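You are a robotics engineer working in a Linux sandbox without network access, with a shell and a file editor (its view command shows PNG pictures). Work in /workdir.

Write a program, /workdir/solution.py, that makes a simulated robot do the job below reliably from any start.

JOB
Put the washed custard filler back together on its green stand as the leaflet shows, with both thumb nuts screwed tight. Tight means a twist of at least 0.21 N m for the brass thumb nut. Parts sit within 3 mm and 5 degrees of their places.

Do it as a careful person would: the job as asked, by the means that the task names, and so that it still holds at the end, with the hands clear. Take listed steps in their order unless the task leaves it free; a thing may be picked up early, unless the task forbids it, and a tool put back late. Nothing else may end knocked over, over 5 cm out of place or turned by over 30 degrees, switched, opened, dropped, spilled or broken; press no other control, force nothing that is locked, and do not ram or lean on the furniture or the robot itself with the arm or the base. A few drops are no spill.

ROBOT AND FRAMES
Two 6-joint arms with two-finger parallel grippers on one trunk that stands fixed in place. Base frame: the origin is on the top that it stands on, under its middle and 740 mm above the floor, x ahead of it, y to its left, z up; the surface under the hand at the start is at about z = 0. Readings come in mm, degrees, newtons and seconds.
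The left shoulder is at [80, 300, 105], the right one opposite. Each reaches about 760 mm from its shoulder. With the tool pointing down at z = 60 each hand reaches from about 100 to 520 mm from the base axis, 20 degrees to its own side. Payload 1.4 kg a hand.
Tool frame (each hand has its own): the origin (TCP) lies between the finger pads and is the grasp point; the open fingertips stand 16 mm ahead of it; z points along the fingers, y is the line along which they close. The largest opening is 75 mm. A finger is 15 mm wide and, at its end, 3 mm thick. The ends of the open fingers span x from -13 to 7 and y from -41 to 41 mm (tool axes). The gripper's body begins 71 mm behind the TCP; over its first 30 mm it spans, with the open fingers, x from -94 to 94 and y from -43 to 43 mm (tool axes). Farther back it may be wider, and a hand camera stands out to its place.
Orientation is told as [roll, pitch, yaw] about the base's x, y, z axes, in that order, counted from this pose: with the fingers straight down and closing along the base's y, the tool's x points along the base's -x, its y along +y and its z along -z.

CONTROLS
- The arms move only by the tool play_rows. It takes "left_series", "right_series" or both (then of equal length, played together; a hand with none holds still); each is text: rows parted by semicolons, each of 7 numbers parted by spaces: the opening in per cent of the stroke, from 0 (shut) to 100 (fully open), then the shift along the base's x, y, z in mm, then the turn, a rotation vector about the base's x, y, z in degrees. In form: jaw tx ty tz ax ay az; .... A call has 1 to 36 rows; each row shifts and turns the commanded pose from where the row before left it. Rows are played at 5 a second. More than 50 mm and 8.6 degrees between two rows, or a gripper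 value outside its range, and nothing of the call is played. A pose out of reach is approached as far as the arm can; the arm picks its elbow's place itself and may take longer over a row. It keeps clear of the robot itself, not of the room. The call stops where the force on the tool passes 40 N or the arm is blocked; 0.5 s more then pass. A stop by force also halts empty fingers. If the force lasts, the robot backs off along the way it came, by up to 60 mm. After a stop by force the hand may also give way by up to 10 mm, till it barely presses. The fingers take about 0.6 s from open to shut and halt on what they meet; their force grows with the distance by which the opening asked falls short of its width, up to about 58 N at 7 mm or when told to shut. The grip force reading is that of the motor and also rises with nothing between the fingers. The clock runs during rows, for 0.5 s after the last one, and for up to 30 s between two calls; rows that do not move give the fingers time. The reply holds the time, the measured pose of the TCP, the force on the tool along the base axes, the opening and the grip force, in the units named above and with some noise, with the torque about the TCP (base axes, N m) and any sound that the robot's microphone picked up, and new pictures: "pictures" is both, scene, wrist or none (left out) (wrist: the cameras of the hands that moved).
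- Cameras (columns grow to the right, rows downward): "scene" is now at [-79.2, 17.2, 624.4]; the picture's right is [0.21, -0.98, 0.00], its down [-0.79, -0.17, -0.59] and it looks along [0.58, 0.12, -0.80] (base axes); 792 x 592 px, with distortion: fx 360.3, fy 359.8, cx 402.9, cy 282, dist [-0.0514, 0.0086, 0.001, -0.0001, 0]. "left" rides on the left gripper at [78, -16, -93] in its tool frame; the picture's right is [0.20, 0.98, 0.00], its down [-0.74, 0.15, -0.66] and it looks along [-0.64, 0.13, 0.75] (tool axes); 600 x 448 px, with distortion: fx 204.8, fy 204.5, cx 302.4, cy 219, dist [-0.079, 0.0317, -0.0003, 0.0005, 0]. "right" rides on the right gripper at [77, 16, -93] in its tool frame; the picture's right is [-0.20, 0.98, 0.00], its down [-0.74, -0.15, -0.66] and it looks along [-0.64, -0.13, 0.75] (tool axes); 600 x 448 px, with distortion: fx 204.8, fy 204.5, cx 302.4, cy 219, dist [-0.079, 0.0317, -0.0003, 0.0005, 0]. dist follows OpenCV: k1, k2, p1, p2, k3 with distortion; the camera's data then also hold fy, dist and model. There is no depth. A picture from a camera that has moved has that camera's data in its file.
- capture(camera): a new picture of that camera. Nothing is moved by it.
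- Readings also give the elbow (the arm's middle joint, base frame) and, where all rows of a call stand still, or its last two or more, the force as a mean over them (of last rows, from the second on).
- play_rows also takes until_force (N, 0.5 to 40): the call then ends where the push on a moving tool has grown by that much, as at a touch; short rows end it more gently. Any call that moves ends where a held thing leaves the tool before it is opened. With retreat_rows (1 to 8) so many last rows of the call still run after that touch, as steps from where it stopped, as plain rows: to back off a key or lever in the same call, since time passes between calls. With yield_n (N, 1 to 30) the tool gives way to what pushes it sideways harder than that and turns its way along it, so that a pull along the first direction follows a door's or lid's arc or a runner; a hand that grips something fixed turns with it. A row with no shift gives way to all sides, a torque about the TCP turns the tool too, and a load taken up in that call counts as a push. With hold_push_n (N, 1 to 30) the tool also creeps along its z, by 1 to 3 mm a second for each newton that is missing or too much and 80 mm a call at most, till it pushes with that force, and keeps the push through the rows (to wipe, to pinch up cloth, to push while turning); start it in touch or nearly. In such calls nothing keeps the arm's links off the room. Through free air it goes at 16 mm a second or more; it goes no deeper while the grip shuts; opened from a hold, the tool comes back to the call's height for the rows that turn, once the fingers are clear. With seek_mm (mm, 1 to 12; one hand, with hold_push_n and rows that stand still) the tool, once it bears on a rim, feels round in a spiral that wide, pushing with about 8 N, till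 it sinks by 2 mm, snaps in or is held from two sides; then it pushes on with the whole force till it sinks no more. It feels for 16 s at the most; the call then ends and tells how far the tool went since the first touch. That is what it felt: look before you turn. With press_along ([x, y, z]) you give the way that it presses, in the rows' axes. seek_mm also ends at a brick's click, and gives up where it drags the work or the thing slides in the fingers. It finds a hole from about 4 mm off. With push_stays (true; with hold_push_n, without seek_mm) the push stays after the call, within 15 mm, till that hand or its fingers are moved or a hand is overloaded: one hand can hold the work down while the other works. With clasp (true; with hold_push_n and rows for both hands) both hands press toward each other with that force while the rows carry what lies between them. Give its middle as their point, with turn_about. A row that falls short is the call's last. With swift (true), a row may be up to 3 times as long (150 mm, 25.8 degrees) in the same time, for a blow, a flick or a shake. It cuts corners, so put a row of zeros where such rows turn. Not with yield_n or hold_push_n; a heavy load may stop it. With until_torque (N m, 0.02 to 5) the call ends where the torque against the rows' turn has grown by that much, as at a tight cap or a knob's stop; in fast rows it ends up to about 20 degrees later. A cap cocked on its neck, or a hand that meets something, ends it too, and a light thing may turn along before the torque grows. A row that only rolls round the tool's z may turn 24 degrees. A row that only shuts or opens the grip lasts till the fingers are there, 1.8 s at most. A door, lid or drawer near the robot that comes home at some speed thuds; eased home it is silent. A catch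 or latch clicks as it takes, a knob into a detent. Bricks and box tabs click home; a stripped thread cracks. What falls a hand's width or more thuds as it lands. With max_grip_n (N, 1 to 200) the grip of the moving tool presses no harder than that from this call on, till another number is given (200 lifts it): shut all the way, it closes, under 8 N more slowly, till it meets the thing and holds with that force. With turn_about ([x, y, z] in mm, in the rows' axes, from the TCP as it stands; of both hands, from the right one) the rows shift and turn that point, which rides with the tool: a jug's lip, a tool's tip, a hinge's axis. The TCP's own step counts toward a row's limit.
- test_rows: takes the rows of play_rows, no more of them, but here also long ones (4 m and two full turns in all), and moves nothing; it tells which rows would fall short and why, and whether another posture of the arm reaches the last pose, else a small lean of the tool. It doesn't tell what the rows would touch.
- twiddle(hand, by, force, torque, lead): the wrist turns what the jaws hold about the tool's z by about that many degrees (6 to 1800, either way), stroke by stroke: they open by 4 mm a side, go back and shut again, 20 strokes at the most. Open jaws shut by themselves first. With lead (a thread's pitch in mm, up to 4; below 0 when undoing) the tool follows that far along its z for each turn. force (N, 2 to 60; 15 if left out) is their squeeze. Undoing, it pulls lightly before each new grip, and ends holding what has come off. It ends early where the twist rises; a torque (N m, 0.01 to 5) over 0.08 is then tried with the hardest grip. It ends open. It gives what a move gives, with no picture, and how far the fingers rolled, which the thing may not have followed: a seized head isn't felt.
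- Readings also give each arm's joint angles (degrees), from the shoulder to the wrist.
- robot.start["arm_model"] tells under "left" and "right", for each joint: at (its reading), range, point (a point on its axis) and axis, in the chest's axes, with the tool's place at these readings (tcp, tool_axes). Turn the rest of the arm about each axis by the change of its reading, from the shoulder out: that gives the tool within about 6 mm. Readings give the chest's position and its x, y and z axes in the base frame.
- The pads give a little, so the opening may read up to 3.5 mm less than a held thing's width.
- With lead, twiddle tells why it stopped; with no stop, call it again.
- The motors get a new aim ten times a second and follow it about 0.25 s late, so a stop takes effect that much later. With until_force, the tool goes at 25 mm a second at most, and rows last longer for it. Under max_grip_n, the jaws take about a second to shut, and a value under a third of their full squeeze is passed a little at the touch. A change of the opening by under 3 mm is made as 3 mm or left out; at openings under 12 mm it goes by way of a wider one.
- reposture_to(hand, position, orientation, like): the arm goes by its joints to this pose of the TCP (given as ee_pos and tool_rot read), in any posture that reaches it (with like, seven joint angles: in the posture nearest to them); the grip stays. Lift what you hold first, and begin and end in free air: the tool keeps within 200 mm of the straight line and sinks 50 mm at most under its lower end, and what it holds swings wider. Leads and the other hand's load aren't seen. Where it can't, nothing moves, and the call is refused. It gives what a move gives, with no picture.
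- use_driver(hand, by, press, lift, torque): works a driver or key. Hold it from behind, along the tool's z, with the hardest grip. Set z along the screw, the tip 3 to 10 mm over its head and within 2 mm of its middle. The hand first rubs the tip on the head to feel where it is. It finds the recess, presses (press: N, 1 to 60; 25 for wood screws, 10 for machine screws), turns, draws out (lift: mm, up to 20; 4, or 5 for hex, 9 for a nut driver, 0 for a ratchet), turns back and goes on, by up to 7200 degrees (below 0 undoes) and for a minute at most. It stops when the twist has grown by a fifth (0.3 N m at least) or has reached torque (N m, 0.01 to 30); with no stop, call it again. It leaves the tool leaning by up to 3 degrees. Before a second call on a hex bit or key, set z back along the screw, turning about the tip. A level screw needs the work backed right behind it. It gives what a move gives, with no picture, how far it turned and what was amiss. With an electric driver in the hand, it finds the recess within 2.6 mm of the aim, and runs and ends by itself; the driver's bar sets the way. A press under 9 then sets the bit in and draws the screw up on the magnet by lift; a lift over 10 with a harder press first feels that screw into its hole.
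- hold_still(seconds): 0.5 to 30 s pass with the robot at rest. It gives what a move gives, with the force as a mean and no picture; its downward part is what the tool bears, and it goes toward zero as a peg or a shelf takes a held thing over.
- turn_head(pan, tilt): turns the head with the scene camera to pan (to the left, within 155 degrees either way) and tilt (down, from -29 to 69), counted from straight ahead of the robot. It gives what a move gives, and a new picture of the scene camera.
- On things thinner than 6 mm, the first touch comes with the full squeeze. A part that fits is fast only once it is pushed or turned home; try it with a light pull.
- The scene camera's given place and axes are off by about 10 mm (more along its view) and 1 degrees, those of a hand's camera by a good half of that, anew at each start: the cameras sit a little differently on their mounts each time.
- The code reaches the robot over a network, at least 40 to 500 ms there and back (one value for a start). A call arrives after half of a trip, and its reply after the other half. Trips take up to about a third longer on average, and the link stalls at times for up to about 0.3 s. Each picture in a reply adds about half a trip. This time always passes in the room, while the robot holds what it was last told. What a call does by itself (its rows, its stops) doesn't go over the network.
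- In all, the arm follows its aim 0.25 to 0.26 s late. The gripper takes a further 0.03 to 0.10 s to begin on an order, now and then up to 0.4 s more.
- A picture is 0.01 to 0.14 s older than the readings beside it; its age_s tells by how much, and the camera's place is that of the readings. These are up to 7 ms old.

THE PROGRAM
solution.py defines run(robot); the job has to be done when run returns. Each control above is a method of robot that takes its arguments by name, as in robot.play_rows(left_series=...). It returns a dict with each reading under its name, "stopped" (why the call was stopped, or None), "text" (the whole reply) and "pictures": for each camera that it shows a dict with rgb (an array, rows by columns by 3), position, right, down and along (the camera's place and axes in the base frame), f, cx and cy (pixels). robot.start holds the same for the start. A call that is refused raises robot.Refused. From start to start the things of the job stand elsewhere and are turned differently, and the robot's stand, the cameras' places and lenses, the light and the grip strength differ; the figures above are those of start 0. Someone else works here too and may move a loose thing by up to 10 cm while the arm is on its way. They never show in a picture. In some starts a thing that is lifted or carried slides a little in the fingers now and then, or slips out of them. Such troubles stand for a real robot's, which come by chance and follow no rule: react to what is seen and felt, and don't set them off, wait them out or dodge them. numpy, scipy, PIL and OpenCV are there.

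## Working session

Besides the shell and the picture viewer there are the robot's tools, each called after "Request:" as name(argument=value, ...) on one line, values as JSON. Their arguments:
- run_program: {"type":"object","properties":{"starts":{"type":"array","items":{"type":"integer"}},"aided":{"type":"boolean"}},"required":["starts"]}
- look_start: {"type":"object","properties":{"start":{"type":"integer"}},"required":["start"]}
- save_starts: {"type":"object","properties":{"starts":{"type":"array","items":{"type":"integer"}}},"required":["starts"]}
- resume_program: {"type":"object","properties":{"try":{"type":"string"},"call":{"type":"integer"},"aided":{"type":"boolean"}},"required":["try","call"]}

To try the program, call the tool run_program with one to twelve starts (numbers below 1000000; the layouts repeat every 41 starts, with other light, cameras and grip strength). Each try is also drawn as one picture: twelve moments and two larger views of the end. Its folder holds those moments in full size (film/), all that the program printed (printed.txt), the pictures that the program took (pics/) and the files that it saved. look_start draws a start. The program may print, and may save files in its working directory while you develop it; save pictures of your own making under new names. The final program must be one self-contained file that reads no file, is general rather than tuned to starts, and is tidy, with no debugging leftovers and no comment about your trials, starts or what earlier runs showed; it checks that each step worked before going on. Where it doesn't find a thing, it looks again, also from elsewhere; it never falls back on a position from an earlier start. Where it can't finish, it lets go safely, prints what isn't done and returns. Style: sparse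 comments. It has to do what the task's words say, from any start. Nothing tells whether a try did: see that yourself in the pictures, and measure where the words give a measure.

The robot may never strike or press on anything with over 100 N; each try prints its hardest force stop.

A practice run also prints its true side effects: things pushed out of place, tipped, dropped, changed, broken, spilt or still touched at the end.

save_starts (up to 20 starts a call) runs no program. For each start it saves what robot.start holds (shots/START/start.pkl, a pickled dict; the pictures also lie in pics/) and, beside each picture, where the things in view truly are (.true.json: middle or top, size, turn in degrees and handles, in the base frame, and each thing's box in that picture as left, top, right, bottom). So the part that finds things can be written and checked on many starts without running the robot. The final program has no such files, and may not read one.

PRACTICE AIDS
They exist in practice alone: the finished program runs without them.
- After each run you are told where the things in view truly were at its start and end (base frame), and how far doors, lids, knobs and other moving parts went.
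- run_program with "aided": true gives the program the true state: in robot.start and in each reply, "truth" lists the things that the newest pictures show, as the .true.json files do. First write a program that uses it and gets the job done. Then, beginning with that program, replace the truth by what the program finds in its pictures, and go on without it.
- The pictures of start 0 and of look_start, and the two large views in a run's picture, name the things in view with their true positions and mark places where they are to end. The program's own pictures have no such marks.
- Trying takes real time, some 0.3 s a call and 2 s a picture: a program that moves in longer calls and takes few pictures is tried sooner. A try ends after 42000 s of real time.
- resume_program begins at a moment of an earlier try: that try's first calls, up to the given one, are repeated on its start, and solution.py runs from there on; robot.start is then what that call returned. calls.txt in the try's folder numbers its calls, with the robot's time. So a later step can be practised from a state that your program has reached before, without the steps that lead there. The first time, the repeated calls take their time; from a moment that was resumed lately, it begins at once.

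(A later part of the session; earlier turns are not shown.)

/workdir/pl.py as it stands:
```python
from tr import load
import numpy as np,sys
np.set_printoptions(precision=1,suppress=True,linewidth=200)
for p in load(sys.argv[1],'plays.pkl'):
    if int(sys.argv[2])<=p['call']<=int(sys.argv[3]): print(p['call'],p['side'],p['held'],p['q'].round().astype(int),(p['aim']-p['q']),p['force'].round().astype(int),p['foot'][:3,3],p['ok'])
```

```bash
cd /workdir && sed -n 1,400p src/p7_job.py
```

```text
# ---------------------------------------------------------------- moving and looking

class Lost(Trouble):
    pass


class Missing(Trouble):
    pass


class Worker:
    """Takes the arms through free air, one at a time, and finds things."""

    def __init__(self, robot):
        self.robot, self.world = robot, World(robot)
        self.arms, self.calibration = self.world.arms, self.world.calibration
        self.mishaps = Trouble, robot.Refused, ArithmeticError, LookupError, ValueError

    def holds(self, arm):
        return arm.held is not None and abs(arm.opening + 1.5 - width(arm.held.kind, arm.grip)) < 6

    def check_hold(self, arm):
        if arm.held and not self.holds(arm):
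            raise Lost(f'the {arm.held.kind} is not in the fingers')

    def move(self, arm, path, **options):
        ran = arm.follow(path, **options)
        self.check_hold(arm)
        if not ran:
            raise Trouble(f'the {arm.name} arm was stopped: {arm.reply["stopped"] or "it fell short"}')

    def travel(self, arm, goal, margin=25., **options):
        if not arm.room(goal) > -3:
            raise Trouble('a place is out of reach')
        arm.trim[:] = 0
        if abs(goal - arm.angles()).max() > .3:
            planner = max((Planner(self.world, arm, guard=guard) for guard in (ROOMY, SNUG)),
                          key=lambda option: min(option.gap(q, arm.span(), 4) for q in (arm.angles(), goal)))
            self.move(arm, arm.swing(planner.route(goal, margin)), **options)
            arm.suspect(arm.reach(goal.clip(*arm.limits())), 6)

    def slide(self, arm, M, step=8., **options):
        self.move(arm, arm.straight(arm.tool(), M, step), **options)

    def hover(self, arm, M, tolerance):
        self.travel(arm, arm.run_up(arm.eased(shifted(M, 6 * UP), 2 * LEAN))[0], 15)
        arm.settle(arm.eased(M, 2 * LEAN), tolerance, tries=2, picture=True)

    def rise(self, arm, height, kind=None, **options):
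        for up in np.linspace(height, 5, 5):
            M = arm.eased(shifted(arm.tool(), up * UP), LEAN + up / 6, PAD, kind in STRIPS)
            if arm.room(arm.solve(M)) > -1:
                arm.shift(M, 6, **options)
                break
        self.check_hold(arm)

    def back_off(self, arm):
        """Gets clear of the robot's body, whose guard lets the hand go only some ways."""
        roomy, snug = (Planner(self.world, arm, guard=guard) for guard in (ROOMY, SNUG))
        least = min(snug.gap(arm.angles(), arm.span()), 4) - 1
        ways = [arm.solve(arm.eased(shifted(arm.tool(), d), LEAN)) for d in box((-25, 0, 25), (-25, 0, 25), (10, 40))]
        for q in sorted((q for q in ways if arm.room(q) > 0), key=lambda q: -roomy.gap(q, arm.span(), 60)):
            if snug.gap(q, arm.span()) > least and arm.allowed([q], arm.span()):
                return arm.play(arm.aims([q]), 1)

    def park(self, arm):
        if not parked(arm):
            self.travel(arm, PARK)

    def take_turn(self, arm):
        self.park(self.arms[arm is self.arms[0]])

    def overview(self, pan=8, tilt=53):
        reply = self.robot.turn_head(pan=pan, tilt=tilt)
        for arm in self.arms:
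            arm.read(reply)
        return self.world.scene_view(reply['pictures']['scene'])

    def look(self, arm):
        view, stretched = self.world.wrist_view(arm), int(arm.stretched(arm.tool()))
        self.calibration.loosen(4 * stretched, stretched)
        view.gauged = self.world.gauge(view)
        self.calibration.loosen(4 * stretched, stretched)
        return view

    def peek(self, arm, points, earlier, margin=25., **options):
        """Looks at the points from a new side."""
        self.take_turn(arm)
        earlier.append(Planner(self.world, arm).vantage(points, earlier, margin + 5, **options))
        self.travel(arm, earlier[-1], margin, picture=True)
        return self.look(arm)

    def outlooks(self, near):
        """Views of the table from more and more places, those near a point first."""
        for arm in self.arms:
            if not parked(arm):
                yield self.look(arm)
                self.park(arm)
        for pan, tilt in (8, 53), (40, 58), (-25, 58):
            yield self.overview(pan, tilt)
        regions = [(130, 500), (130, 100), (130, -450), *product((300, 500), (520, 300, 80, -140, -360))]
        for x, y in sorted(regions, key=lambda region: length(region - near[:2])):
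            try:
                yield self.peek(self.arms[y < 0], box((x - 90, x, x + 90), (y - 100, y, y + 100), [15]), [], 35,
                                distances=(220, 400))
            except Trouble as trouble:
                print(trouble)

    def seek(self, enough, most=None):
        """Looks for missing parts till enough of them are known."""
        world = self.world
        if not enough():
            near = [part.middle() for part in world.parts if part.doubted] or [np.array([200, 500])]
            for view in islice(self.outlooks(near[-1]), most):
                world.scan(view)
                if enough():
                    break
            else:
                world.ghosts *= bool(most)
        world.unsettled = False
        return enough()

    def survey(self):
        """Finds the stand, gauges both arms on it, and then finds the parts."""
        world = self.world
        for arm in self.arms:
            world.gauge_gripper(arm)
        world.find_stand(world.scene_view(self.robot.start['pictures']['scene']))
        for arm in self.arms:
            self.move(arm, arm.swing([arm.angles(), arm.angles() - [0, 30, 0, 0, 0, 0], PARK]))
        for pan in 8, 30, -15:
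            view = self.overview(pan)
            if world.has_stand and world.gauge(view) or world.find_stand(view):
                break
        else:
            raise Trouble('the stand is not to be seen')
        world.find_leaflet(view)
        world.scan(view)
        corners = [*box((-55, 55), (-140, 0, 140), [8]), *box([0], STUDS, (SHELF, STUD_TOP))]
        points, views = apply(self.calibration.stand(), corners), []
        for arm in self.arms:
            tried, good = [], 0
            while good < 5 and len(tried) < 9:
                try:
                    views.append(self.peek(arm, points, tried, 45 if good < 2 else 25))
                    good += views[-1].gauged
                except Trouble as trouble:
                    print(trouble)
                    tried.append(arm.angles())
            self.park(arm)
        world.parts, world.fixtures = [], {}
        view = self.overview()
        world.gauge(view)
        world.find_leaflet(view)
        world.scan(view)
        for view in views:
            world.review(view)
            world.scan(view)
        self.seek(lambda: not world.missing())


# ---------------------------------------------------------------- the job

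STEPS = {'gasket': (0,), 'nozzle': STATIONS, 'valve': STATIONS, 'barrel': STATIONS, 'plate': (0,), 'nut': STUDS,
         'piston': STATIONS, 'bar': (0,)}
GUIDES = {'gasket': STUDS, 'plate': STUDS, 'bar': STATIONS}
PUSH_FITS = ('nozzle', 'piston', 'bar')
FORCES = {'piston': 30, 'bar': 16}
GIVE = .19
TWIST = .5


class Screwer:
    """Turns a nut that sits on its stud, stroke by stroke."""

    OPEN = FITS['nut'].width + 14

    def __init__(self, job, nut):
        self.job, self.nut = job, nut
        seat = job.calibration.stand() @ pose([0, nut.seat[1, 3], CLAMPED])
        plans = [(arm, *plan_strokes(job.world, arm, nut, seat)) for arm in job.arms]
        self.arm, self.sweep, self.tilt, self.yaw = max(plans, key=lambda p: p[1] / (2.5 + parked(p[0]) + p[0].snags))
        if not self.sweep:
            raise Trouble('a nut cannot be turned')
        arm = self.arm
        job.take_turn(arm)
        arm.jaw = self.OPEN
        job.hover(arm, self.at(0, 20), 1.2)
        job.look(arm)
        arm.shift(self.at(0), 3)

    def at(self, angle, higher=0.):
        _, y, z = self.nut.seat[:3, 3]
        place = pose([0, y, max(z - PITCH * angle / 360, CLAMPED) + higher])
        return self.job.calibration.stand() @ place @ holding('nut', self.yaw - angle, self.tilt)

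    def arc(self, start, end, step=7):
        t = np.linspace(0, 1, int(abs(end - start) / step) + 2)[1:]
        angles = start + (end - start) * (t + t * t * (3 - 2 * t)) / 2
        return self.arm.solve(np.array([self.at(angle) for angle in angles]))

    def angle(self):
        return max(-offset(self.arm.tool(), self.at(0))[5], 0)

    def grip(self, force):
        """Opens, turns back and takes the nut anew."""
        arm = self.arm
        if not arm.jaw:
            self.job.move(arm, self.arc(self.angle(), 0, 12), still=2, jaw=self.OPEN, swift=True)
        arm.play(still=1, jaw=0, max_grip_n=force)
        if abs(arm.opening + 1.5 - FITS['nut'].width) > 5:
            self.leave()
            raise Trouble('the nut is not between the fingers')

    def count(self):
        angle = self.angle()
        self.nut.seat = shifted(self.nut.seat, -PITCH * angle / 360 * UP)
        return angle

    def run_down(self, lowest):
        """Turns lightly till the nut is so low or bears; tells whether it bears."""
        arm, bears = self.arm, False
        while not bears and self.nut.seat[2, 3] > lowest + .08:
            self.grip(25)
            end = min(self.sweep, (self.nut.seat[2, 3] - lowest) / PITCH * 360)
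            if self.nut.seat[2, 3] > CLAMPED + .8:
                arm.play(arm.aims(self.arc(0, end, 12), 1), 1, swift=True)
            else:
                arm.play(arm.aims(self.arc(0, end, 6), 1), 1, until_torque=.15)
            bears = 'torque' in str(arm.reply['stopped']) or arm.moment[2] > .22 or self.angle() < end / 4
            if bears:
                arm.relax()
            self.count()
        return bears

    def tighten(self):
        """Turns with the full grip till the twist is reached; returns how far that took."""
        arm, turned = self.arm, 0.
        while turned < 720:
            self.grip(200)
            aim, twist, most = 0., 0., 0.
            while aim < self.sweep and twist < TWIST and twist > most - .15:
                aim += 2 if twist > .2 or aim < 6 else 5
                arm.play(arm.aims(self.arc(aim - 1, aim), 1), 1)
                twist = arm.moment[2]
                most = max(most, twist)
            arm.relax()
            turned += max(self.count(), 1)
            if most > .8 * TWIST:
                return turned
            turned += 30
        raise Trouble('a nut does not come tight')

    def leave(self):
        """Lets go and makes sure that the nut stands as low as its turns say."""
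        job, nut = self.job, self.nut
        self.arm.set_jaw(self.OPEN)
        job.calibration.loosen(.4, .15)
        job.rise(self.arm, 26, picture=True)
        seat, counted = pose([0, nut.seat[1, 3], CLAMPED]), nut.seat[2, 3] - CLAMPED
        proud = job.on_seat(self.arm, nut, seat)
        if proud is None:
            job.world.doubt(nut)
            raise Trouble('the nut is not on its stud')
        if proud > max(counted, 0) + 2.5:
            nut.seat = shifted(seat, min(proud, FITS['nut'].seat - CLAMPED) * UP)
            raise Trouble('the nut has not gone down as far as it was turned')


class Job(Worker):
    def __init__(self, robot):
        super().__init__(robot)
        self.clamped = False

    def placed(self, kind):
        return [part for part in self.world.parts if part.kind == kind and part.home]

    def free(self, kind):
        taken = [part.seat[1, 3] for part in self.placed(kind)]
        return [y for y in STEPS[kind] if y not in taken]

    def loose(self, kind):
        return [part for part in self.world.parts if part.kind == kind and part.loose()]

    def goal(self, kind, y):
        """The poses in which a part can be let go at a station, and how far it comes down onto them."""
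        fit = FITS[kind]
        return self.calibration.stand() @ settings(kind, pose([0, y, fit.release])), fit.entry - fit.release + 12

    def overlook(self, arm, part, M):
        """Takes the hand high over its grasp M, leaned or shifted outward as far as that takes, or else to
        some other place from which it sees the part."""
        planner, outward = Planner(self.world, arm), arm.outward(M[:3, 3])
        height = max(125 - M[2, 3], part.over(M) + 45)
        options = product((0, 25, 50, -25, -50), range(0, 50, 5), (0, 25, 60, -25))
        for out, more, higher in sorted(options, key=lambda option: np.abs(option) @ [.6, 1, .08]):
            over = arm.leaned(shifted(M, (height + higher) * UP + out * outward)[None], more, PAD, False)[0]
            q = arm.solve(over)
            if arm.room(q) > 0 and not arm.stretched(over) and planner.gap(q, arm.jaw) > 8:
                return self.travel(arm, q, picture=True)
        q = planner.vantage(apply(part.pose, part.shape.corners), (), 15, (140, 260), part)
        self.travel(arm, q, 15, picture=True)

    def sight(self, view, part, sigma):
        """Makes sure of a part, unless it is hidden in this view."""
        world = self.world
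        if world.in_sight(view, part) > .4 and not (world.refine(view, part, sigma) or world.refine(view, part, 14)):
            world.reject(part)
            raise Trouble(f'the {part.kind} is not where it was')

    def examine(self, part):
        """Takes a close look at a part that has strayed."""
        part.seen_from = 260
        arm = max(self.arms, key=lambda option: option.side * part.pose[1, 3] + 100 * (not parked(option)))
        view = self.peek(arm, apply(part.pose, part.shape.corners), [], 15, distances=(130, 230), of=part)
        self.sight(view, part, 12)

    def plan(self, part, places, rise, arms=None):
        plan = plan_move(self.world, part, places, rise, arms)
        if not plan.arm:
            raise Trouble(f'the {part.kind} cannot be taken as planned')
        return plan

    def reach_for(self, arm, part, grasp):
        """Brings the open fingers round a part after a last look at it; returns their pose in its frame,
        or None if the part is too far from where it was."""
        part.failed.append(grasp)
        hold = inverse(part.pose) @ grasp
        self.hover(arm, shifted(grasp, (part.over(grasp) + 15) * UP), 1.8)
        self.sight(self.look(arm), part, 2)
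        if length(offset(part.pose @ hold, grasp)) > 12:
            part.failed.pop()
            return None
        self.slide(arm, shifted(part.pose @ hold, 6 * UP), 5, still=0)
        arm.settle(part.pose @ hold, 1.1)
        return hold

    def pick(self, part, places, rise):
        """Takes a loose part so that it can be brought to one of the places; returns the arm."""
        world, kind = self.world, part.kind
        _, arm, grasp, arm.jaw = self.plan(part, places, rise)
        self.take_turn(arm)
        part.failed.append(grasp)
        self.overlook(arm, part, grasp)
        part.failed.pop()
        view = self.look(arm)
        self.sight(view, part, 8)
        world.review(view)
        world.scan(view)
        for _ in range(3):
            _, _, grasp, arm.jaw = self.plan(part, places, rise, [arm])
            if (hold := self.reach_for(arm, part, grasp)) is not None:
                break
        else:
            raise Trouble(f'the {kind} keeps shifting')
        arm.set_jaw(0, FITS[kind].squeeze)
        arm.held, arm.grip, arm.snags, part.arm = part, inverse(arm.tool()) @ part.pose, 0, arm
        arm.grip[1, 3] -= apply(arm.grip @ hold, PAD)[1]
        arm.taken, part.origin = arm.grip, part.pose
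        self.check_hold(arm)
        foot = part.origin[2, 3]
        self.rise(arm, 40 if foot < 60 else max(FITS[kind].entry + 12 - foot, 25), kind)
        return arm

    def release(self, arm):
        part = arm.held
        part.pose = arm.tool() @ arm.grip
        arm.relax()
        arm.set_jaw(width(part.kind, arm.grip) + 12)
        part.arm = arm.held = None
        self.calibration.loosen(.4, .15)
        if sideways(arm.tool()):
            arm.shift(arm.tool() @ BACK, 6)
        self.rise(arm, max(part.over(arm.tool()), 0) + 22, part.kind, picture=True)

    def let_go(self, arm):
        """Gives up the held part, after lowering it onto whatever is below if it is still in the fingers."""
        part, planner, path = arm.held, Planner(self.world, arm), []
        while self.holds(arm):
            q = arm.solve(shifted(arm.tool(), -4 * (len(path) + 1) * UP))
            if arm.room(q) < 0 or planner.gap(q, arm.span(), 1) < 0:
                break
            path.append(q)
        if path:
            arm.play(arm.aims(path), 1)
        self.release(arm)
        self.world.doubt(part)

    def put_down(self, arm, choices):
        """Sets the held part down at the first of these places that its grip allows."""
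        part, planner = arm.held, Planner(self.world, arm)
        for stops in choices:
            k = planner.setting(part.kind, arm.grip, stops, 40)[1]
            if k is not None:
                M = stops[k] @ inverse(arm.grip)
                self.hover(arm, shifted(M, 28 * UP), 2)
                self.inspect(arm)
                M = stops[k] @ inverse(arm.grip)
```

```bash
cd /workdir && sed -n 400,760p src/p7_job.py
```

```text
                M = stops[k] @ inverse(arm.grip)
                arm.settle(shifted(M, 2 * UP), 1., 2)
                arm.shift(shifted(M, -UP), 1)
                arm.play(still=8, jaw=arm.opening + 5)
                self.release(arm)
                part.pose, part.seen_from = settled(part.kind, stops[k]), np.inf
                return
        raise Trouble(f'no place to put the {part.kind} down')

    def set_aside(self, arm):
        self.put_down(arm, chain(rests(self.world, arm.held), [arm.held.origin[None]]))

    def relay(self, part, suits):
        """Moves a part to the first free place that suits; tells whether there was one."""
        for stops in rests(self.world, part):
            if plan_move(self.world, part, stops, 40).arm and suits(stops):
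                self.put_down(self.pick(part, stops, 40), chain([stops], rests(self.world, part)))
                part.failed = []
                return True
        return False

    def clear_away(self, part, other):
        near = Obstacles([(other.shape, other.pose)])
        return self.relay(part, lambda stops: near.gap([(part.shape, stops[0])], 46, False) > 45)

    def tug(self, part, plan, way):
        _, arm, pinch, arm.jaw = plan
        self.take_turn(arm)
        self.overlook(arm, part, pinch)
        if self.reach_for(arm, part, pinch) is None:
            return
        arm.set_jaw(0, 15)
        arm.shift(shifted(arm.tool(), 40 * way + 3 * UP), 4)
        arm.set_jaw(plan.opening)
        part.pose, part.failed = shifted(part.pose, 40 * way), []
        self.rise(arm, 40)

    def make_way(self, part, places, rise):
        """Moves a part to where it can be taken in a way that suits its place, or else into the open, or
        else moves what hinders it."""
        world = self.world
        if movable(world, part):
            if self.relay(part, lambda stops: onward(world, part, stops, places, rise)):
                return
            if not part.awkward or self.clear_away(part, part):
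                part.awkward = True
                return
        elif tug := plan_tug(world, part):
            return self.tug(part, *tug)
        others = neighbours(world, part)
        if any(movable(world, part, [other]) and self.clear_away(other, part) for other in others):
            return
        part.cornered = True
        if movable(world, part) and self.clear_away(part, part):
            return
        part.failed = []
        if not any(self.clear_away(other, part) for other in others):
            world.reject(part)
            raise Trouble(f'no way to bring the {part.kind}')

    def uncover(self, kind):
        """Moves a strip that may lie on a missing part."""
        for part in chain(*map(self.loose, STRIPS[::-1])):
            if part.origin is None and self.clear_away(part, part):
                return
        raise Missing(f'a {kind} is not to be found')

    def aimed(self, arm, place, height):
        """The tool's pose that holds the part over a place on the stand with its foot at a height."""
        M = self.calibration.stand() @ shifted(place, (height - place[2, 3]) * UP) @ inverse(arm.grip)
        return arm.eased(M, LEAN + 2, arm.grip[:3, 3], arm.held.kind in STRIPS)

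    def foot(self, arm):
        return inverse(self.calibration.stand()) @ arm.tool() @ arm.grip

    def inspect(self, arm):
        """Checks the held part, and measures it if the last move took a picture."""
        self.check_hold(arm)
        if arm.name in arm.reply.get('pictures', {}):
            self.world.weigh(self.look(arm), arm)

    def arrive(self, arm, seat):
        """Brings the held part over its seat. A strip would hide the stand, so it stops beside it first."""
        kind, planner = arm.held.kind, Planner(self.world, arm)
        height = max(FITS[kind].entry + 14, 132)
        if kind in STRIPS:
            over, *sides = (self.aimed(arm, shifted(seat, [x, 0, 0]), height) for x in (0, -65, 65))
            stops = [arm.solve(M) for M in sides if arm.stretched(M) <= arm.stretched(over)]
            stops = [q for q in stops if arm.room(q) > 1 and planner.gap(q, arm.span()) > 15]
            for q in sorted(stops, key=lambda q: length(q - arm.angles())):
                self.travel(arm, q, picture=True)
                self.inspect(arm)
        self.travel(arm, arm.solve(self.aimed(arm, seat, height)), picture=True)
        self.inspect(arm)

    def enter(self, arm, seat):
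        """Starts the held part on its guides and returns where they are, or None. Each miss makes the
        places near it less likely, and the next try goes to the likeliest."""
        kind = arm.held.kind
        fit, guides = FITS[kind], box([0], GUIDES.get(kind, [0]), [0])
        asides = RNG.normal(0, [1, 1, 0, 0, 0, .25], (200, 6)) * (1 + fit.catch) / 2
        asides = np.vstack([np.zeros(6), asides, -asides])
        spots = np.array([apply(nudge(seat, d), guides)[:, :2] for d in asides])
        hits, odds = np.exp(-(length(spots[:, None] - spots).max(2) / fit.catch) ** 2), np.ones(len(asides))
        place, depth = seat, 7.5 if kind in (*STRIPS, 'nut') else 10
        for _ in range(14):
            over = self.aimed(arm, place, fit.entry + 5)
            arm.settle(over, .8 + fit.catch / 3, 2)
            path = [*arm.approach(over), *arm.straight(over, self.aimed(arm, place, fit.entry - depth), 2)]
            arm.play(arm.aims(path), 1, picture=kind in STRIPS)
            if self.foot(arm)[2, 3] > fit.entry - depth + 3.5:
                arm.play(arm.aims(path[-1:], 2.5), 1, picture=kind in STRIPS)
            self.inspect(arm)
            at = apply(self.foot(arm), guides)
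            inside, near = at[:, 2] < fit.entry - depth + 4.5, length(spots - at[:, :2]) < fit.catch
            odds *= np.where((near | ~inside).all(1), 1, .15)
            if inside.all():
                return nudge(seat, odds @ asides / odds.sum())
            odds *= np.where(near.all(1), .3, 1)
            place = nudge(seat, asides[(hits @ odds).argmax()])
            self.rise(arm, fit.entry + 7 - at[:, 2].min(), kind, picture=True)
            self.inspect(arm)
        return None

    def lower(self, arm, place):
        """Lowers the held part on its guides, swaying it where it passes the threads or sticks."""
        kind, stalls = arm.held.kind, 0
        height, threaded = FITS[kind].release, GUIDES.get(kind) == STUDS
        z = self.foot(arm)[2, 3]
        while z > height + 1.5 and stalls < (5 if threaded else 2):
            if stalls or threaded and z > THREAD_END - 4:
                goal, start = max(z - 10, height - 2), RNG.uniform(0, 360)
                tools = [self.aimed(arm, shifted(place, 2.5 * np.sin(6 * np.pi * t) * about(2, start + 180 * t)[0]),
                                    z + t * (goal - z)) for t in np.linspace(0, 1, 25)[1:]]
                arm.play(arm.aims(arm.solve(np.array(tools))), 1, picture=threaded)
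                self.inspect(arm)
            else:
                goal = max(z - 18, height)
                arm.shift(self.aimed(arm, place, goal), 3)
            before, z = z, self.foot(arm)[2, 3]
            stalls = stalls + 1 if z > (before + goal) / 2 else 0

    def push(self, arm, home, most):
        """Pushes down to the tool pose home, harder while nothing gives; tells whether it got there."""
        force = 4
        left = arm.tool()[2, 3] - home[2, 3]
        while force <= most and abs(arm.bend(arm.angles(), force)).max() < 21:
            path = arm.solve(np.array([shifted(home, max(left - ahead, 0) * UP) for ahead in (2, 3, 4)]))
            if not arm.play(arm.aims(path, [force - 2, force - 1, force]), 1):
                break
            before, left = left, arm.tool()[2, 3] - home[2, 3] + GIVE * max(force - 10, 0)
            if left > before - 1:
                if left < (1.2 if force > 8 else 0):
                    return True
                force += 4
        return False

    def press(self, part, seat):
        """Pushes a part home, gripped so that it stays straight; returns the arm. A piston that is nearly
        down is pushed by its collar instead, which also sets it upright."""
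        kind, proud, opening = part.kind, part.seat[2, 3] - seat[2, 3], FITS[part.kind].width + 12
        options = [(cost, M) for cost, tools in grasps(Part(kind, self.calibration.stand() @ seat)) for M in tools]
        costs, tools = map(np.array, zip(*options))
        for arm in sorted(self.arms, key=parked):
            k = Planner(self.world, arm, [part], PARK).best(tools, opening, proud + 15, kind, 2 * costs)[1]
            if k is not None:
                break
        else:
            raise Trouble(f'the {kind} cannot be pressed')
        self.take_turn(arm)
        arm.jaw, home = opening, shifted(tools[k], 1.5 * UP)
        grasp = shifted(home, proud * UP)
        self.hover(arm, shifted(grasp, (part.over(grasp) + 10) * UP), 2)
        arm.settle(grasp, 1.)
        if kind == 'piston' and proud < 5:
            self.push(arm, shifted(home, -8 * UP), 24)
        else:
            arm.set_jaw(0)
            self.push(arm, home, 36)
        arm.relax()
        arm.set_jaw(opening)
        self.rise(arm, part.over(grasp) + proud + 15, kind, picture=True)
        return arm

    def on_seat(self, arm, part, seat):
        """How far the part stands above its seat, by up to three looks; None if it is not there."""
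        view, tried, heights = self.look(arm), [arm.angles()], []
        while True:
            found = self.world.seated(view, part, seat, FITS[part.kind].entry + 3 - seat[2, 3])
            heights += [] if found is None else [found[2, 3] - seat[2, 3]]
            if heights and (heights[-1] < 2 or heights[-1] > 4 and part.kind in PUSH_FITS) or len(tried) == 3:
                return min(heights, default=None)
            view = self.peek(arm, apply(self.calibration.stand() @ seat, part.shape.corners), tried, 15,
                             distances=(130, 220))

    def verify(self, arm, part):
        """Makes sure that a part which was let go at its station is home."""
        seat = shifted(part.seat, (FITS[part.kind].seat - part.seat[2, 3]) * UP)
        for presses in range(3):
            proud = self.on_seat(arm, part, seat)
            if proud is None:
                self.world.doubt(part)
                raise Trouble(f'the {part.kind} is not in its place')
            if proud < (2 if part.kind in PUSH_FITS and not presses else 2.8):
                part.seat, part.home = seat, True
                return
            part.seat = shifted(seat, proud * UP)
            if part.kind not in PUSH_FITS:
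                part.pose, part.seat = self.calibration.stand() @ part.seat, None
                break
            arm = self.press(part, seat)
        raise Trouble(f'the {part.kind} is not right down')

    def insert(self, arm, seat):
        """Takes the held part down its guides; tells whether the fingers may open."""
        kind = arm.held.kind
        fit = FITS[kind]
        try:
            place = self.enter(arm, seat)
            if place is None:
                return False
            if kind in FORCES:
                self.push(arm, self.aimed(arm, place, fit.seat), FORCES[kind])
            else:
                self.lower(arm, place)
        except Lost as lost:
            print(lost)
            return True
        return self.foot(arm)[2, 3] < max(fit.entry - 9, fit.release + 4.5)

    def mount(self, arm, stations):
        """Puts the held part on the first of the stations that its grip allows."""
        part, kind = arm.held, arm.held.kind
        for y in stations:
            k = Planner(self.world, arm).setting(kind, arm.grip, *self.goal(kind, y))[1]
            if k is not None:
                break
        else:
            return self.set_aside(arm)
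        seat = settings(kind, pose([0, y, FITS[kind].seat]))[k]
        self.arrive(arm, seat)
        if not self.insert(arm, seat):
            self.rise(arm, 20, kind)
            self.set_aside(arm)
            for piston in self.placed('piston') * (kind == 'bar'):
                self.press(piston, piston.seat)
            raise Trouble(f'the {kind} does not go in')
        part.seat = seat
        self.release(arm)
        self.verify(arm, part)

    def install(self, kind):
        """Does the next thing that brings a part of this kind nearer its place."""
        world, free = self.world, self.free(kind)
        for arm in self.arms:
            if arm.held:
                return self.mount(arm, free) if arm.held.kind == kind and not arm.held.cornered else self.set_aside(arm)
        for part in world.parts:
            part.cornered = False
            if part.seat is not None and not part.home:
                return self.verify(min(self.arms, key=parked), part)
        if world.unsettled:
            self.seek(lambda: not any(part.doubted for part in world.parts), 7)
        if not self.seek(lambda: self.loose(kind)):
            return self.uncover(kind)
        loose = self.loose(kind)
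        for part in loose:
            if part.strayed and part.seen_from > 260:
                return self.examine(part)
        costs = {(part, y): plan_move(world, part, *self.goal(kind, y)).cost for part in loose for y in free}
        order = min(permutations(free), key=lambda ys: sum(min(costs[pair], 200) for pair in zip(loose, ys)))
        part, y = min(zip(loose, order), key=costs.get)
        if costs[part, y] == np.inf:
            return self.make_way(part, *self.goal(kind, y))
        self.mount(self.pick(part, *self.goal(kind, y)), [y, *free])

    def clamp(self):
        """Screws both nuts down evenly, since one alone would tip the plate, and tightens them in turn."""
        nuts = self.placed('nut')
        for nut, lowest in zip(nuts, (CLAMPED + .4, CLAMPED - 2)):
            screwer = Screwer(self, nut)
            screwer.run_down(lowest)
            screwer.leave()
        for count in range(8):
            screwer = Screwer(self, nuts[count % 2])
            turned = screwer.tighten()
            screwer.leave()
            if count > 1 and turned < 15:
                self.clamped = True
                return
        raise Trouble('the nuts keep turning')

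    def recover(self):
        """Frees the hands after something went wrong."""
        for arm in self.arms:
            if not parked(arm):
                guarded = 'would meet' in arm.reply.get('text', '')
                arm.relax()
                arm.snags += 1
                if arm.held and (arm.snags > 3 or not self.holds(arm)):
                    self.let_go(arm)
                    continue
                if not arm.held and arm.jaw < arm.opening - 3:
                    arm.set_jaw(min(arm.opening + 14, 75))
                if guarded:
                    self.back_off(arm)
                if Planner(self.world, arm).gap(arm.angles(), arm.opening) < 12:
                    self.rise(arm, 35, arm.held and arm.held.kind)

    def persist(self, action, done, tries):
        troubled = False
        while tries > 0:
            tries -= 1
            try:
                if troubled:
                    self.recover()
                troubled = False
                action()
            except self.mishaps as trouble:
                print(trouble)
                troubled = True
                tries -= 6 * isinstance(trouble, Missing)
            if done():
                return
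        raise Trouble('too many tries have failed')

    def fill(self, kind):
        def advance():
            return self.install(kind) if self.free(kind) else self.clamp()

        def done():
            return not self.free(kind) and (self.clamped or kind != 'nut')

        self.persist(advance, done, 16 + 3 * len(STEPS[kind]))

    def withdraw(self):
        for arm in self.arms:
            if arm.held:
                self.put_down(arm, chain([arm.held.origin[None]], rests(self.world, arm.held)))
            self.park(arm)

    def undone(self):
        left = [f'{len(self.free(kind))} x {kind} not in place' for kind in STEPS if self.free(kind)]
        return left + ['nuts not tight'] * (not self.clamped)


def run(robot):
    job = Job(robot)
    try:
        job.survey()
        for kind in STEPS:
            job.fill(kind)
    except job.mishaps as trouble:
        print('Giving up:', trouble)
    try:
        job.persist(job.withdraw, lambda: all(parked(arm) and not arm.held for arm in job.arms), 8)
    except Trouble:
        print('Not done: the hands are not clear')
    print('Not done: ' + ', '.join(job.undone()) if job.undone() else 'The filler is together and both nuts are tight.')
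```

```bash
cd /workdir && cat src/p4_rig.py | sed -n 95,355p
```

```text
def row(opening, step):
    return ' '.join(f'{v:.2f}' for v in (opening / .75, *step))


class Arm:
    """Moves in joint space and feeds forward the sag and friction of each joint."""

    SLACK = np.array([.35, 1.05, 1.25, .9, .65, .85])
    STIFFNESS = np.array([1.4, 1.4, 1.4, .17, .17, .087])
    # Degrees without load, and per N m of the arm's own weight.
    SAG = np.array([[0, .06, 0, .13, 0, 0], [0, .04, 0, .59, .38, 0]])
    FRICTION = np.array([[.35, .42, .27, .58, .73, .74], [0, .09, .09, 0, .49, 0]])
    CENTRES = (0, 0, 130), (120, 0, 55), (0, 0, -30), (-44, 0, -110)

    def __init__(self, robot, name, calibration):
        self.robot, self.name, self.side, self.calibration = robot, name, SIDES[name], calibration
        self.jaw, self.held, self.grip, self.taken = 75., None, None, None
        self.trim, self.ways = np.zeros((3, 6)), np.zeros(6, int)
        self.verdicts, self.snags = {}, 0
        self.read(robot.start)
        self.anchor()

    def anchor(self, asked=None, short=None):
        """After a stop the robot aims at where the tool is; after a row that fell short by so many
        millimetres and degrees, at a pose that much nearer to it than the one asked."""
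        self.sent = forward(self.side, self.q)
        if short:
            d = offset(self.sent, asked).reshape(2, 3)
            self.sent = nudge(asked, (d.T * np.minimum(1, np.float64(short) / (length(d) + 1e-6))).T.ravel())
        self.aim, self.unsure = joints(self.side, self.sent, True), 1.5

    def read(self, reply):
        self.reply = reply
        R = Rotation.from_euler('xyz', reply[self.name + '_tool_rot'], degrees=True).as_matrix()
        self.q = joints(self.side, pose(reply[self.name + '_ee_pos'], R @ FLIP), True)
        self.opening = reply[self.name + '_opening']
        self.force = np.array(reply[self.name + '_ft_force'])
        self.moment = np.array(reply[self.name + '_moment'])

    def pull(self):
        return (self.aim - self.q) / self.SLACK

    def angles(self):
        return self.q + self.calibration.error(self.side, self.pull())

    def tool(self):
        return self.reach(self.angles())

    def reach(self, q):
        return self.calibration.base(self.side) @ forward(self.side, q)

    def solve(self, M):
        return joints(self.side, inverse(self.calibration.base(self.side)) @ M)

    def limits(self):
        shift = self.calibration.error(self.side, 0)
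        return Q_MIN + shift, Q_MAX + shift

    def room(self, q):
        low, high = self.limits()
        return np.nan_to_num(np.minimum(q - low, high - q).min(-1), nan=-90)

    def stretched(self, M):
        """Whether the arm is so straight at these tool poses that its errors are not the usual ones."""
        q = self.solve(M)
        return ~(abs(joints(self.side, M) - q).max(-1) < 8) | (q[..., 2] < 30)

    def within(self, q):
        low, high = self.limits()
        return q.clip(low + 2, high - 2)

    def outward(self, X):
        d = (X - [60, 300 * self.side, 0]) * [1, 1, 0]
        return d / length(d)[..., None]

    def leaned(self, tools, angles, pivot, rolled):
        """Tool poses leaned outward about a point of the tool; if rolled, only along the line of the grip."""
        R = tools[:, :3, :3]
        point = tools[:, :3, 3] + R @ pivot
        way = self.outward(point)
        if rolled:
            way = R[:, :, 1] * np.sign((R[:, :, 1] * way).sum(1))[:, None]
        tools = tools.copy()
        tools[:, :3, :3] = turn(np.cross(way, UP) * np.reshape(angles, (-1, 1))) @ R
        tools[:, :3, 3] = point - tools[:, :3, :3] @ pivot
        return tools

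    def eased(self, M, most, pivot=PAD, rolled=False):
        """M, leaned as little as it takes to be in reach."""
        angles = np.arange(0, most + .1, .5)
        tools = self.leaned(np.tile(M, (len(angles), 1, 1)), angles, pivot, rolled)
        return tools[self.room(self.solve(tools)).clip(None, 2).argmax()]

    def span(self):
        return self.opening if self.held else self.jaw

    def hand(self, M, opening):
        return [(fingers(round(opening)), M), (PALM, M), (camera(self.side), M)]

    def bodies(self, q=None, opening=None):
        *frames, M = self.calibration.base(self.side) @ links(self.side, self.angles() if q is None else q)
        return self.hand(M, self.opening if opening is None else opening) + list(zip(LINKS, frames))

    def play(self, aims=(), still=0, jaw=None, picture=False, **options):
        """Sends joint aims as rows, whose shifts count in tenths of a millimetre; tells whether they all ran.
        A new opening of the jaws is reached first."""
        start, ran, stride = self.q, True, 2 if options.get('swift') else 1
        rows, self.jaw = ([], self.jaw) if jaw is None else ([self.aim] * 2, jaw)
        aims = np.clip([self.aim, *aims], Q_MIN, Q_MAX)
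        if not np.isfinite(aims).all():
            raise Trouble('a move is out of reach')
        for before, aim in zip(aims, aims[1:]):
            d = offset(forward(self.side, aim), forward(self.side, before)) / stride
            rows.extend(np.linspace(before, aim, int(max(length(d[:3]) / 44, length(d[3:]) / 7.8)) + 2)[1:])
        rows += [aims[-1]] * still
        while rows and ran:
            series, asked = [], [self.sent]
            for aim in rows[:36]:
                d = offset(forward(self.side, aim), asked[-1])
                d = np.r_[d[:3].round(1), d[3:].round(2)]
                series.append(row(self.jaw, d))
                asked.append(nudge(asked[-1], d))
            rows = rows[36:]
            self.read(self.robot.play_rows(**{self.name + '_series': ';'.join(series)}, **options,
                                           pictures='wrist' if picture and not rows else 'none'))
            self.aim, self.sent = aim, asked[-1]
            notes = [str(note) for key, note in self.reply.items() if 'out of reach' in key]
            short = re.search(r'row (\d+):.*? by ([\d.]+) mm and ([\d.]+)', ' '.join(notes))
            ran = not self.reply['stopped'] and not notes
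            if short and not self.reply['stopped']:
                self.anchor(asked[int(short[1])], short.groups()[1:])
            elif not ran:
                self.anchor()
        self.calibration.moved(self.side, abs(self.q - start).max())
        return ran

    def allowed(self, path, opening, first=0):
        """Whether the robot's guard would let the joints follow a path, from that step of it on."""
        stops = [self.sent, *(forward(self.side, aim) for aim in self.aims(path).clip(Q_MIN, Q_MAX))]
        series = ';'.join(row(opening, offset(b, a)) for a, b in zip(stops, stops[1:]))
        short = re.search(r'fall short: row ([\d, ]+)', self.robot.test_rows(**{self.name + '_series': series})['text'])
        return not short or int(short[1].split(',')[-1]) <= first

    def lag(self, q):
        """Sag and friction of each joint in a posture."""
        heights = [sum(map(apply, links(self.side, q + .01 * e), self.CENTRES))[2] for e in np.eye(7, 6)]
        torque = .981 * np.degrees(np.subtract(heights[:6], heights[6]))
        return self.SAG[0] + self.SAG[1] * torque, self.FRICTION[0] + self.FRICTION[1] * abs(torque)

    def aims(self, path, push=0.):
        """Aims that make the joints follow a path of true angles."""
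        path = np.asarray(path)
        steps = np.diff(np.vstack([self.angles(), path]), axis=0)
        ways = np.sign(steps).astype(int) * (abs(steps) > .012)
        for k in range(1, len(ways)):
            ways[k] = np.where(ways[k], ways[k], ways[k - 1])
        sag, friction = np.swapaxes([self.lag(q) for q in path], 0, 1)
        lead = sag + friction * ways + self.trim[ways, range(6)]
        lead += [self.bend(*step) for step in zip(path, np.broadcast_to(push, len(path)))]
        self.ways = ways[-1]
        return path - self.calibration.error(self.side, lead / self.SLACK) + lead

    def bend(self, q, push=0.):
        """How far the aims must lead to carry the load and push down with so many newtons."""
        point, lift = PAD, -push
        if self.held:
            point, lift = apply(self.grip, self.held.shape.centre), lift + WEIGHTS.get(self.held.kind, 0)
        if not lift:
            return np.zeros(6)
        heights = [apply(forward(self.side, q + .01 * e), point)[2] for e in np.eye(7, 6)]
        return np.degrees(np.subtract(heights[:6], heights[6])) * lift / 10 / self.STIFFNESS

    def follow(self, path, still=1, **options):
        """Follows a path through free air; tells whether the arm got to its end. What it misses by
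        corrects the pose that the robot is believed to aim at."""
        if not self.play(self.aims(path), still, **options):
            return False
        miss = offset(forward(self.side, self.angles()), forward(self.side, np.clip(path[-1], *self.limits())))
        if length(miss[:3]) > 16 + 6 * self.unsure:
            self.unsure += 1.5
            return False
        gain = self.unsure / (self.unsure + .8)
        sent = nudge(self.sent, gain * miss)
        if self.room(path[-1]) > 1.5 and np.isfinite(joints(self.side, sent)).all():
            self.sent, self.aim, self.unsure = sent, joints(self.side, sent), (1 - gain) * self.unsure + .003
        return True

    def straight(self, A, B, step):
        d = offset(B, A)
        n = int(max(length(d[:3]), 3 * length(d[3:])) / step) + 1
        path = self.solve(np.array([nudge(A, d * k) for k in np.linspace(0, 1, n + 1)[1:]]))
        if self.room(path).min() < min(self.room(self.angles()), -3):
            raise Trouble('a straight move is out of reach')
        return path

    def swing(self, stops):
        """A path through joint-space stops that starts and ends gently."""
        stops = np.array(stops)
        cost = [max(*abs(b - a) / 6, length(offset(forward(self.side, b), forward(self.side, a))[:3]) / 32, 1e-3)
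                for a, b in zip(stops, stops[1:])]
        along = np.r_[0, np.cumsum(cost)]
        t = np.linspace(0, 1, int(1.3 * along[-1]) + 4)[1:]
        t = (.35 * t + .65 * t * t * (3 - 2 * t)) * along[-1]
        return np.transpose([np.interp(t, along, column) for column in stops.T])

    def run_up(self, M):
        """Joint angles from which every joint comes onto M the way that it goes on downwards."""
        goal = self.solve(M)
        down = self.solve(shifted(M, -5 * UP)) - goal
        down /= max(1, abs(down).max() / 2.5)
        return goal - np.where(abs(down) > .05, np.sign(down), 1) * np.maximum(abs(down), .7), goal

    def approach(self, M):
        start, goal = self.run_up(M)
        if not self.room(goal) > -3:
            raise Trouble('a place is out of reach')
        back = np.linspace(self.angles(), start, int(abs(start - self.angles()).max() / 1.5) + 3)[1:]
        return [*back, *np.linspace(start, goal, 6)]

    def settle(self, M, tolerance, tries=3, picture=False):
        """Brings the pads to M, coming from above, and trims the aims till they land near enough."""
        for _ in range(tries):
            path = self.approach(M)
            if not self.follow(path, picture=picture):
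                raise Trouble(f'the {self.name} hand has met something')
            self.trim[self.ways, range(6)] += .5 / (self.unsure + .8) * (path[-1] - self.angles()).clip(-1, 1)
            miss = apply(self.tool(), PAD) - apply(M, PAD)
            if length(miss[:2]) < tolerance and abs(miss[2]) < 1 + tolerance:
                break
        self.suspect(M, 3)

    def suspect(self, M, usual):
        """Landing unusually far from M hints that the guard has changed the robot's aim without a word."""
        self.unsure += max(length(offset(self.tool(), M)[:3]) - usual, 0) / 4

    def set_jaw(self, opening, force=200):
        for _ in range(2):
            if self.play(still=1 if opening else 3, jaw=opening, max_grip_n=force):
                break

    def picture(self):
        if self.name not in self.reply.get('pictures', {}):
            self.play(still=1, picture=True)
        return self.reply['pictures'][self.name]

    def eye(self):
        """The camera's present pose as a function of the calibration."""
        q, pull, known = self.q, self.pull(), self.calibration
        side = self.side
        return lambda x: known.base(side, x) @ forward(side, q + known.error(side, pull, x)) @ known.mount(side, x)

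    def relax(self):
        """Takes back the part of the aim that presses on something."""
        sag, friction = self.lag(self.q)
        rest = self.q + sag + self.bend(self.q)
        rest += np.clip(self.aim - rest, -friction / 2, friction / 2)
        self.play(np.linspace(self.aim, rest, int(abs(rest - self.aim).max()) + 2)[1:])

    def shift(self, M, step=1.5, still=1, **options):
        """Moves straight to M where something may be touched on the way."""
        return self.play(self.aims(self.straight(self.tool(), M, step)), still, **options)
```

```bash
cd /workdir && cat tr.py; python tr.py 063_start159 nozzle 0 120 | cut -c1-200 | head -50; tail -32 runs/063_start159/log.txt | grep -v scan | cut -c1-200
```

```text
import pickle,sys,numpy as np,glob
def load(run,f='truth.pkl'):
    f=open(sorted(glob.glob('/workdir/runs/%s*'%run.rstrip('$')))[0]+'/'+f,'rb');P=[]
    while 1:
        try:P.append(pickle.load(f))
        except EOFError:return P
if __name__=='__main__':
    # tr.py RUN name from to : true place in the stand's frame (foot) of things whose place changes
    run,name,a,b=sys.argv[1:5];S=None;seen=set();last=-1
    for c,p,T in load(run):
        for t in T:
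            if 'stand' in t['name']: S=t
        for t in T:
            k=(t['name'],*t['centre'],t['tilt'])
            if name in t['name'] and k not in seen:
                seen.add(k)
                if int(a)<=c<=int(b):
                    y=np.radians(S['yaw']+90);d=np.subtract(t['centre'],S['centre'])
                    print(c,'p%d'%p,t['name'].split()[-1],[int(v) for v in t['centre']],'rel %.0f %.0f'%(d[0]*np.cos(y)+d[1]*np.sin(y),-d[0]*np.sin(y)+d[1]*np.cos(y)),'yaw %.0f tilt %.0f'%(t['yaw'],t['tilt']))
1 p0 nozzle [148, 194, 26] rel -221 84 yaw 87 tilt 0
1 p0 nozzle [418, 470, 26] rel 58 350 yaw -175 tilt 0
1 p0 nozzle [247, 429, 26] rel -114 315 yaw 10 tilt 0
48 p27 nozzle [247, 429, 26] rel -114 315 yaw 11 tilt 1
49 p27 nozzle [246, 429, 65] rel -115 315 yaw 11 tilt 0
50 p28 nozzle [372, 119, 156] rel 0 1 yaw -17 tilt 0
51 p28 nozzle [372, 119, 113] rel 0 1 yaw -17 tilt 1
52 p28 nozzle [370, 116, 115] rel -2 -2 yaw -18 tilt 1
53 p28 nozzle [371, 116, 100] rel -1 -2 yaw -17 tilt 1
54 p28 nozzle [371, 116, 97] rel -1 -2 yaw -18 tilt 1
56 p28 nozzle [371, 118, 85] rel -1 0 yaw -18 tilt 2
65 p30 nozzle [371, 118, 84] rel -1 0 yaw -18 tilt 2
66 p30 nozzle [371, 118, 82] rel -1 0 yaw -17 tilt 2
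67 p30 nozzle [371, 118, 80] rel -1 0 yaw -18 tilt 2
68 p30 nozzle [371, 118, 79] rel -1 0 yaw -17 tilt 2
69 p30 nozzle [371, 118, 74] rel -1 0 yaw -18 tilt 1
70 p30 nozzle [371, 118, 74] rel -1 0 yaw -18 tilt 2
77 p30 nozzle [371, 118, 74] rel -1 0 yaw -17 tilt 0
85 p32 nozzle [117, 284, 13] rel -249 175 yaw 108 tilt 77
86 p33 nozzle [116, 283, 13] rel -250 174 yaw 120 tilt 77
117 p52 nozzle [418, 469, 26] rel 58 349 yaw -175 tilt 0
118 p52 nozzle [419, 470, 65] rel 59 350 yaw -175 tilt 0
119 p53 nozzle [367, 193, 156] rel -2 75 yaw 112 tilt 0
120 p53 nozzle [369, 196, 114] rel -0 78 yaw 113 tilt 1
[440 1820s p181] adopt nozzle [340. -61.  16.] lean 73 match 1.02
[441 1830s p182] refine nozzle False [-0.06  0.39  1.  ] at [353.26 -40.88   8.46] lean 72.6 jump [0. 0. 0. 0. 0. 0.]
[441 1830s p182] refine nozzle False [-0.06  0.39  1.  ] at [353.26 -40.88   8.46] lean 72.6 jump [0. 0. 0. 0. 0. 0.]
[441 1830s p182] doubt ('nozzle', [340.0, -61.0, 16.0], 'reject')
[441 1830s p182] >> the nozzle is not where it was
[459 1968s p194] adopt nozzle [412. 200.  41.] lean 152 match 1.09
[460 1984s p195] refine nozzle False [ 0.06 -0.01  1.  ] at [424.34 201.74  63.9 ] lean 151.9 jump [0. 0. 0. 0. 0. 0.]
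[460 1984s p195] refine nozzle False [ 0.06 -0.01  1.  ] at [424.34 201.74  63.9 ] lean 151.9 jump [0. 0. 0. 0. 0. 0.]
[460 1984s p195] doubt ('nozzle', [412.0, 200.0, -23.0], 'reject')
[460 1984s p195] >> the nozzle is not where it was
[460 1984s p195] >> Giving up: too many tries have failed
[461 1995s p195] >> Not done: 1 x nozzle not in place, 3 x valve not in place, 3 x barrel not in place, 1 x plate not in place, 2 x nut not in place, 3 x piston not in place, 1 x bar not in place, nut
```

```bash
cd /workdir && ls runs/063_start159/pics | grep png | sed -n 28,42p; sed -n 83,88p runs/063_start159/calls.txt | cut -c1-200; python pl.py 063_start159 83 87 | cut -c1-200; python tr.py 063_start159 barrel 0 120; python tr.py 063_start159 nut 0 120
```

```text
062_left.png
065_left.png
066_left.png
072_left.png
081_left.png
083_left.png
110_left.png
111_left.png
114_left.png
116_left.png
119_scene.png
120_scene.png
121_scene.png
122_right.png
124_right.png
83 277.6 s play_rows
84 282.0 s play_rows
85 284.4 s play_rows
86 286.9 s play_rows
87 288.5 s play_rows
88 289.4 s play_rows
83 1 None [32 18 79 70 93  3] [-0.   1.  -0.9  0.8  0.1  0.1] [-4  1 -1] [ -0.9   0.6 129.2] True
84 1 None [ 53 -32 125  75  99  37] [ 0.4 -0.3  0.8  0.4  0.5  0.5] [ 2 -1  1] [-220.9   83.6  116.1] True
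85 1 None [ 52 -33 133  68  97  36] [-0.4 -0.5  0.8 -0.5 -0.6 -0.6] [ 0 -1  1] [-221.8   82.4   86. ] True
86 1 None [ 53 -32 136  65  99  37] [ 0.2  0.3  0.6 -0.5  0.5  0.4] [1 0 1] [-221.6   83.4   71.9] True
87 1 None [ 53 -32 136  65  99  37] [ 0.1  0.2  0.4 -0.3  0.3  0.3] [1 1 0] [-221.4   83.6   71.7] True
1 p0 barrel [472, 574, 31] rel 116 452 yaw -146 tilt 0
1 p0 barrel [151, 297, 31] rel -215 187 yaw -30 tilt 0
1 p0 barrel [482, 185, 31] rel 112 63 yaw 71 tilt 0
85 p32 barrel [152, 297, 31] rel -214 187 yaw -30 tilt 0
```

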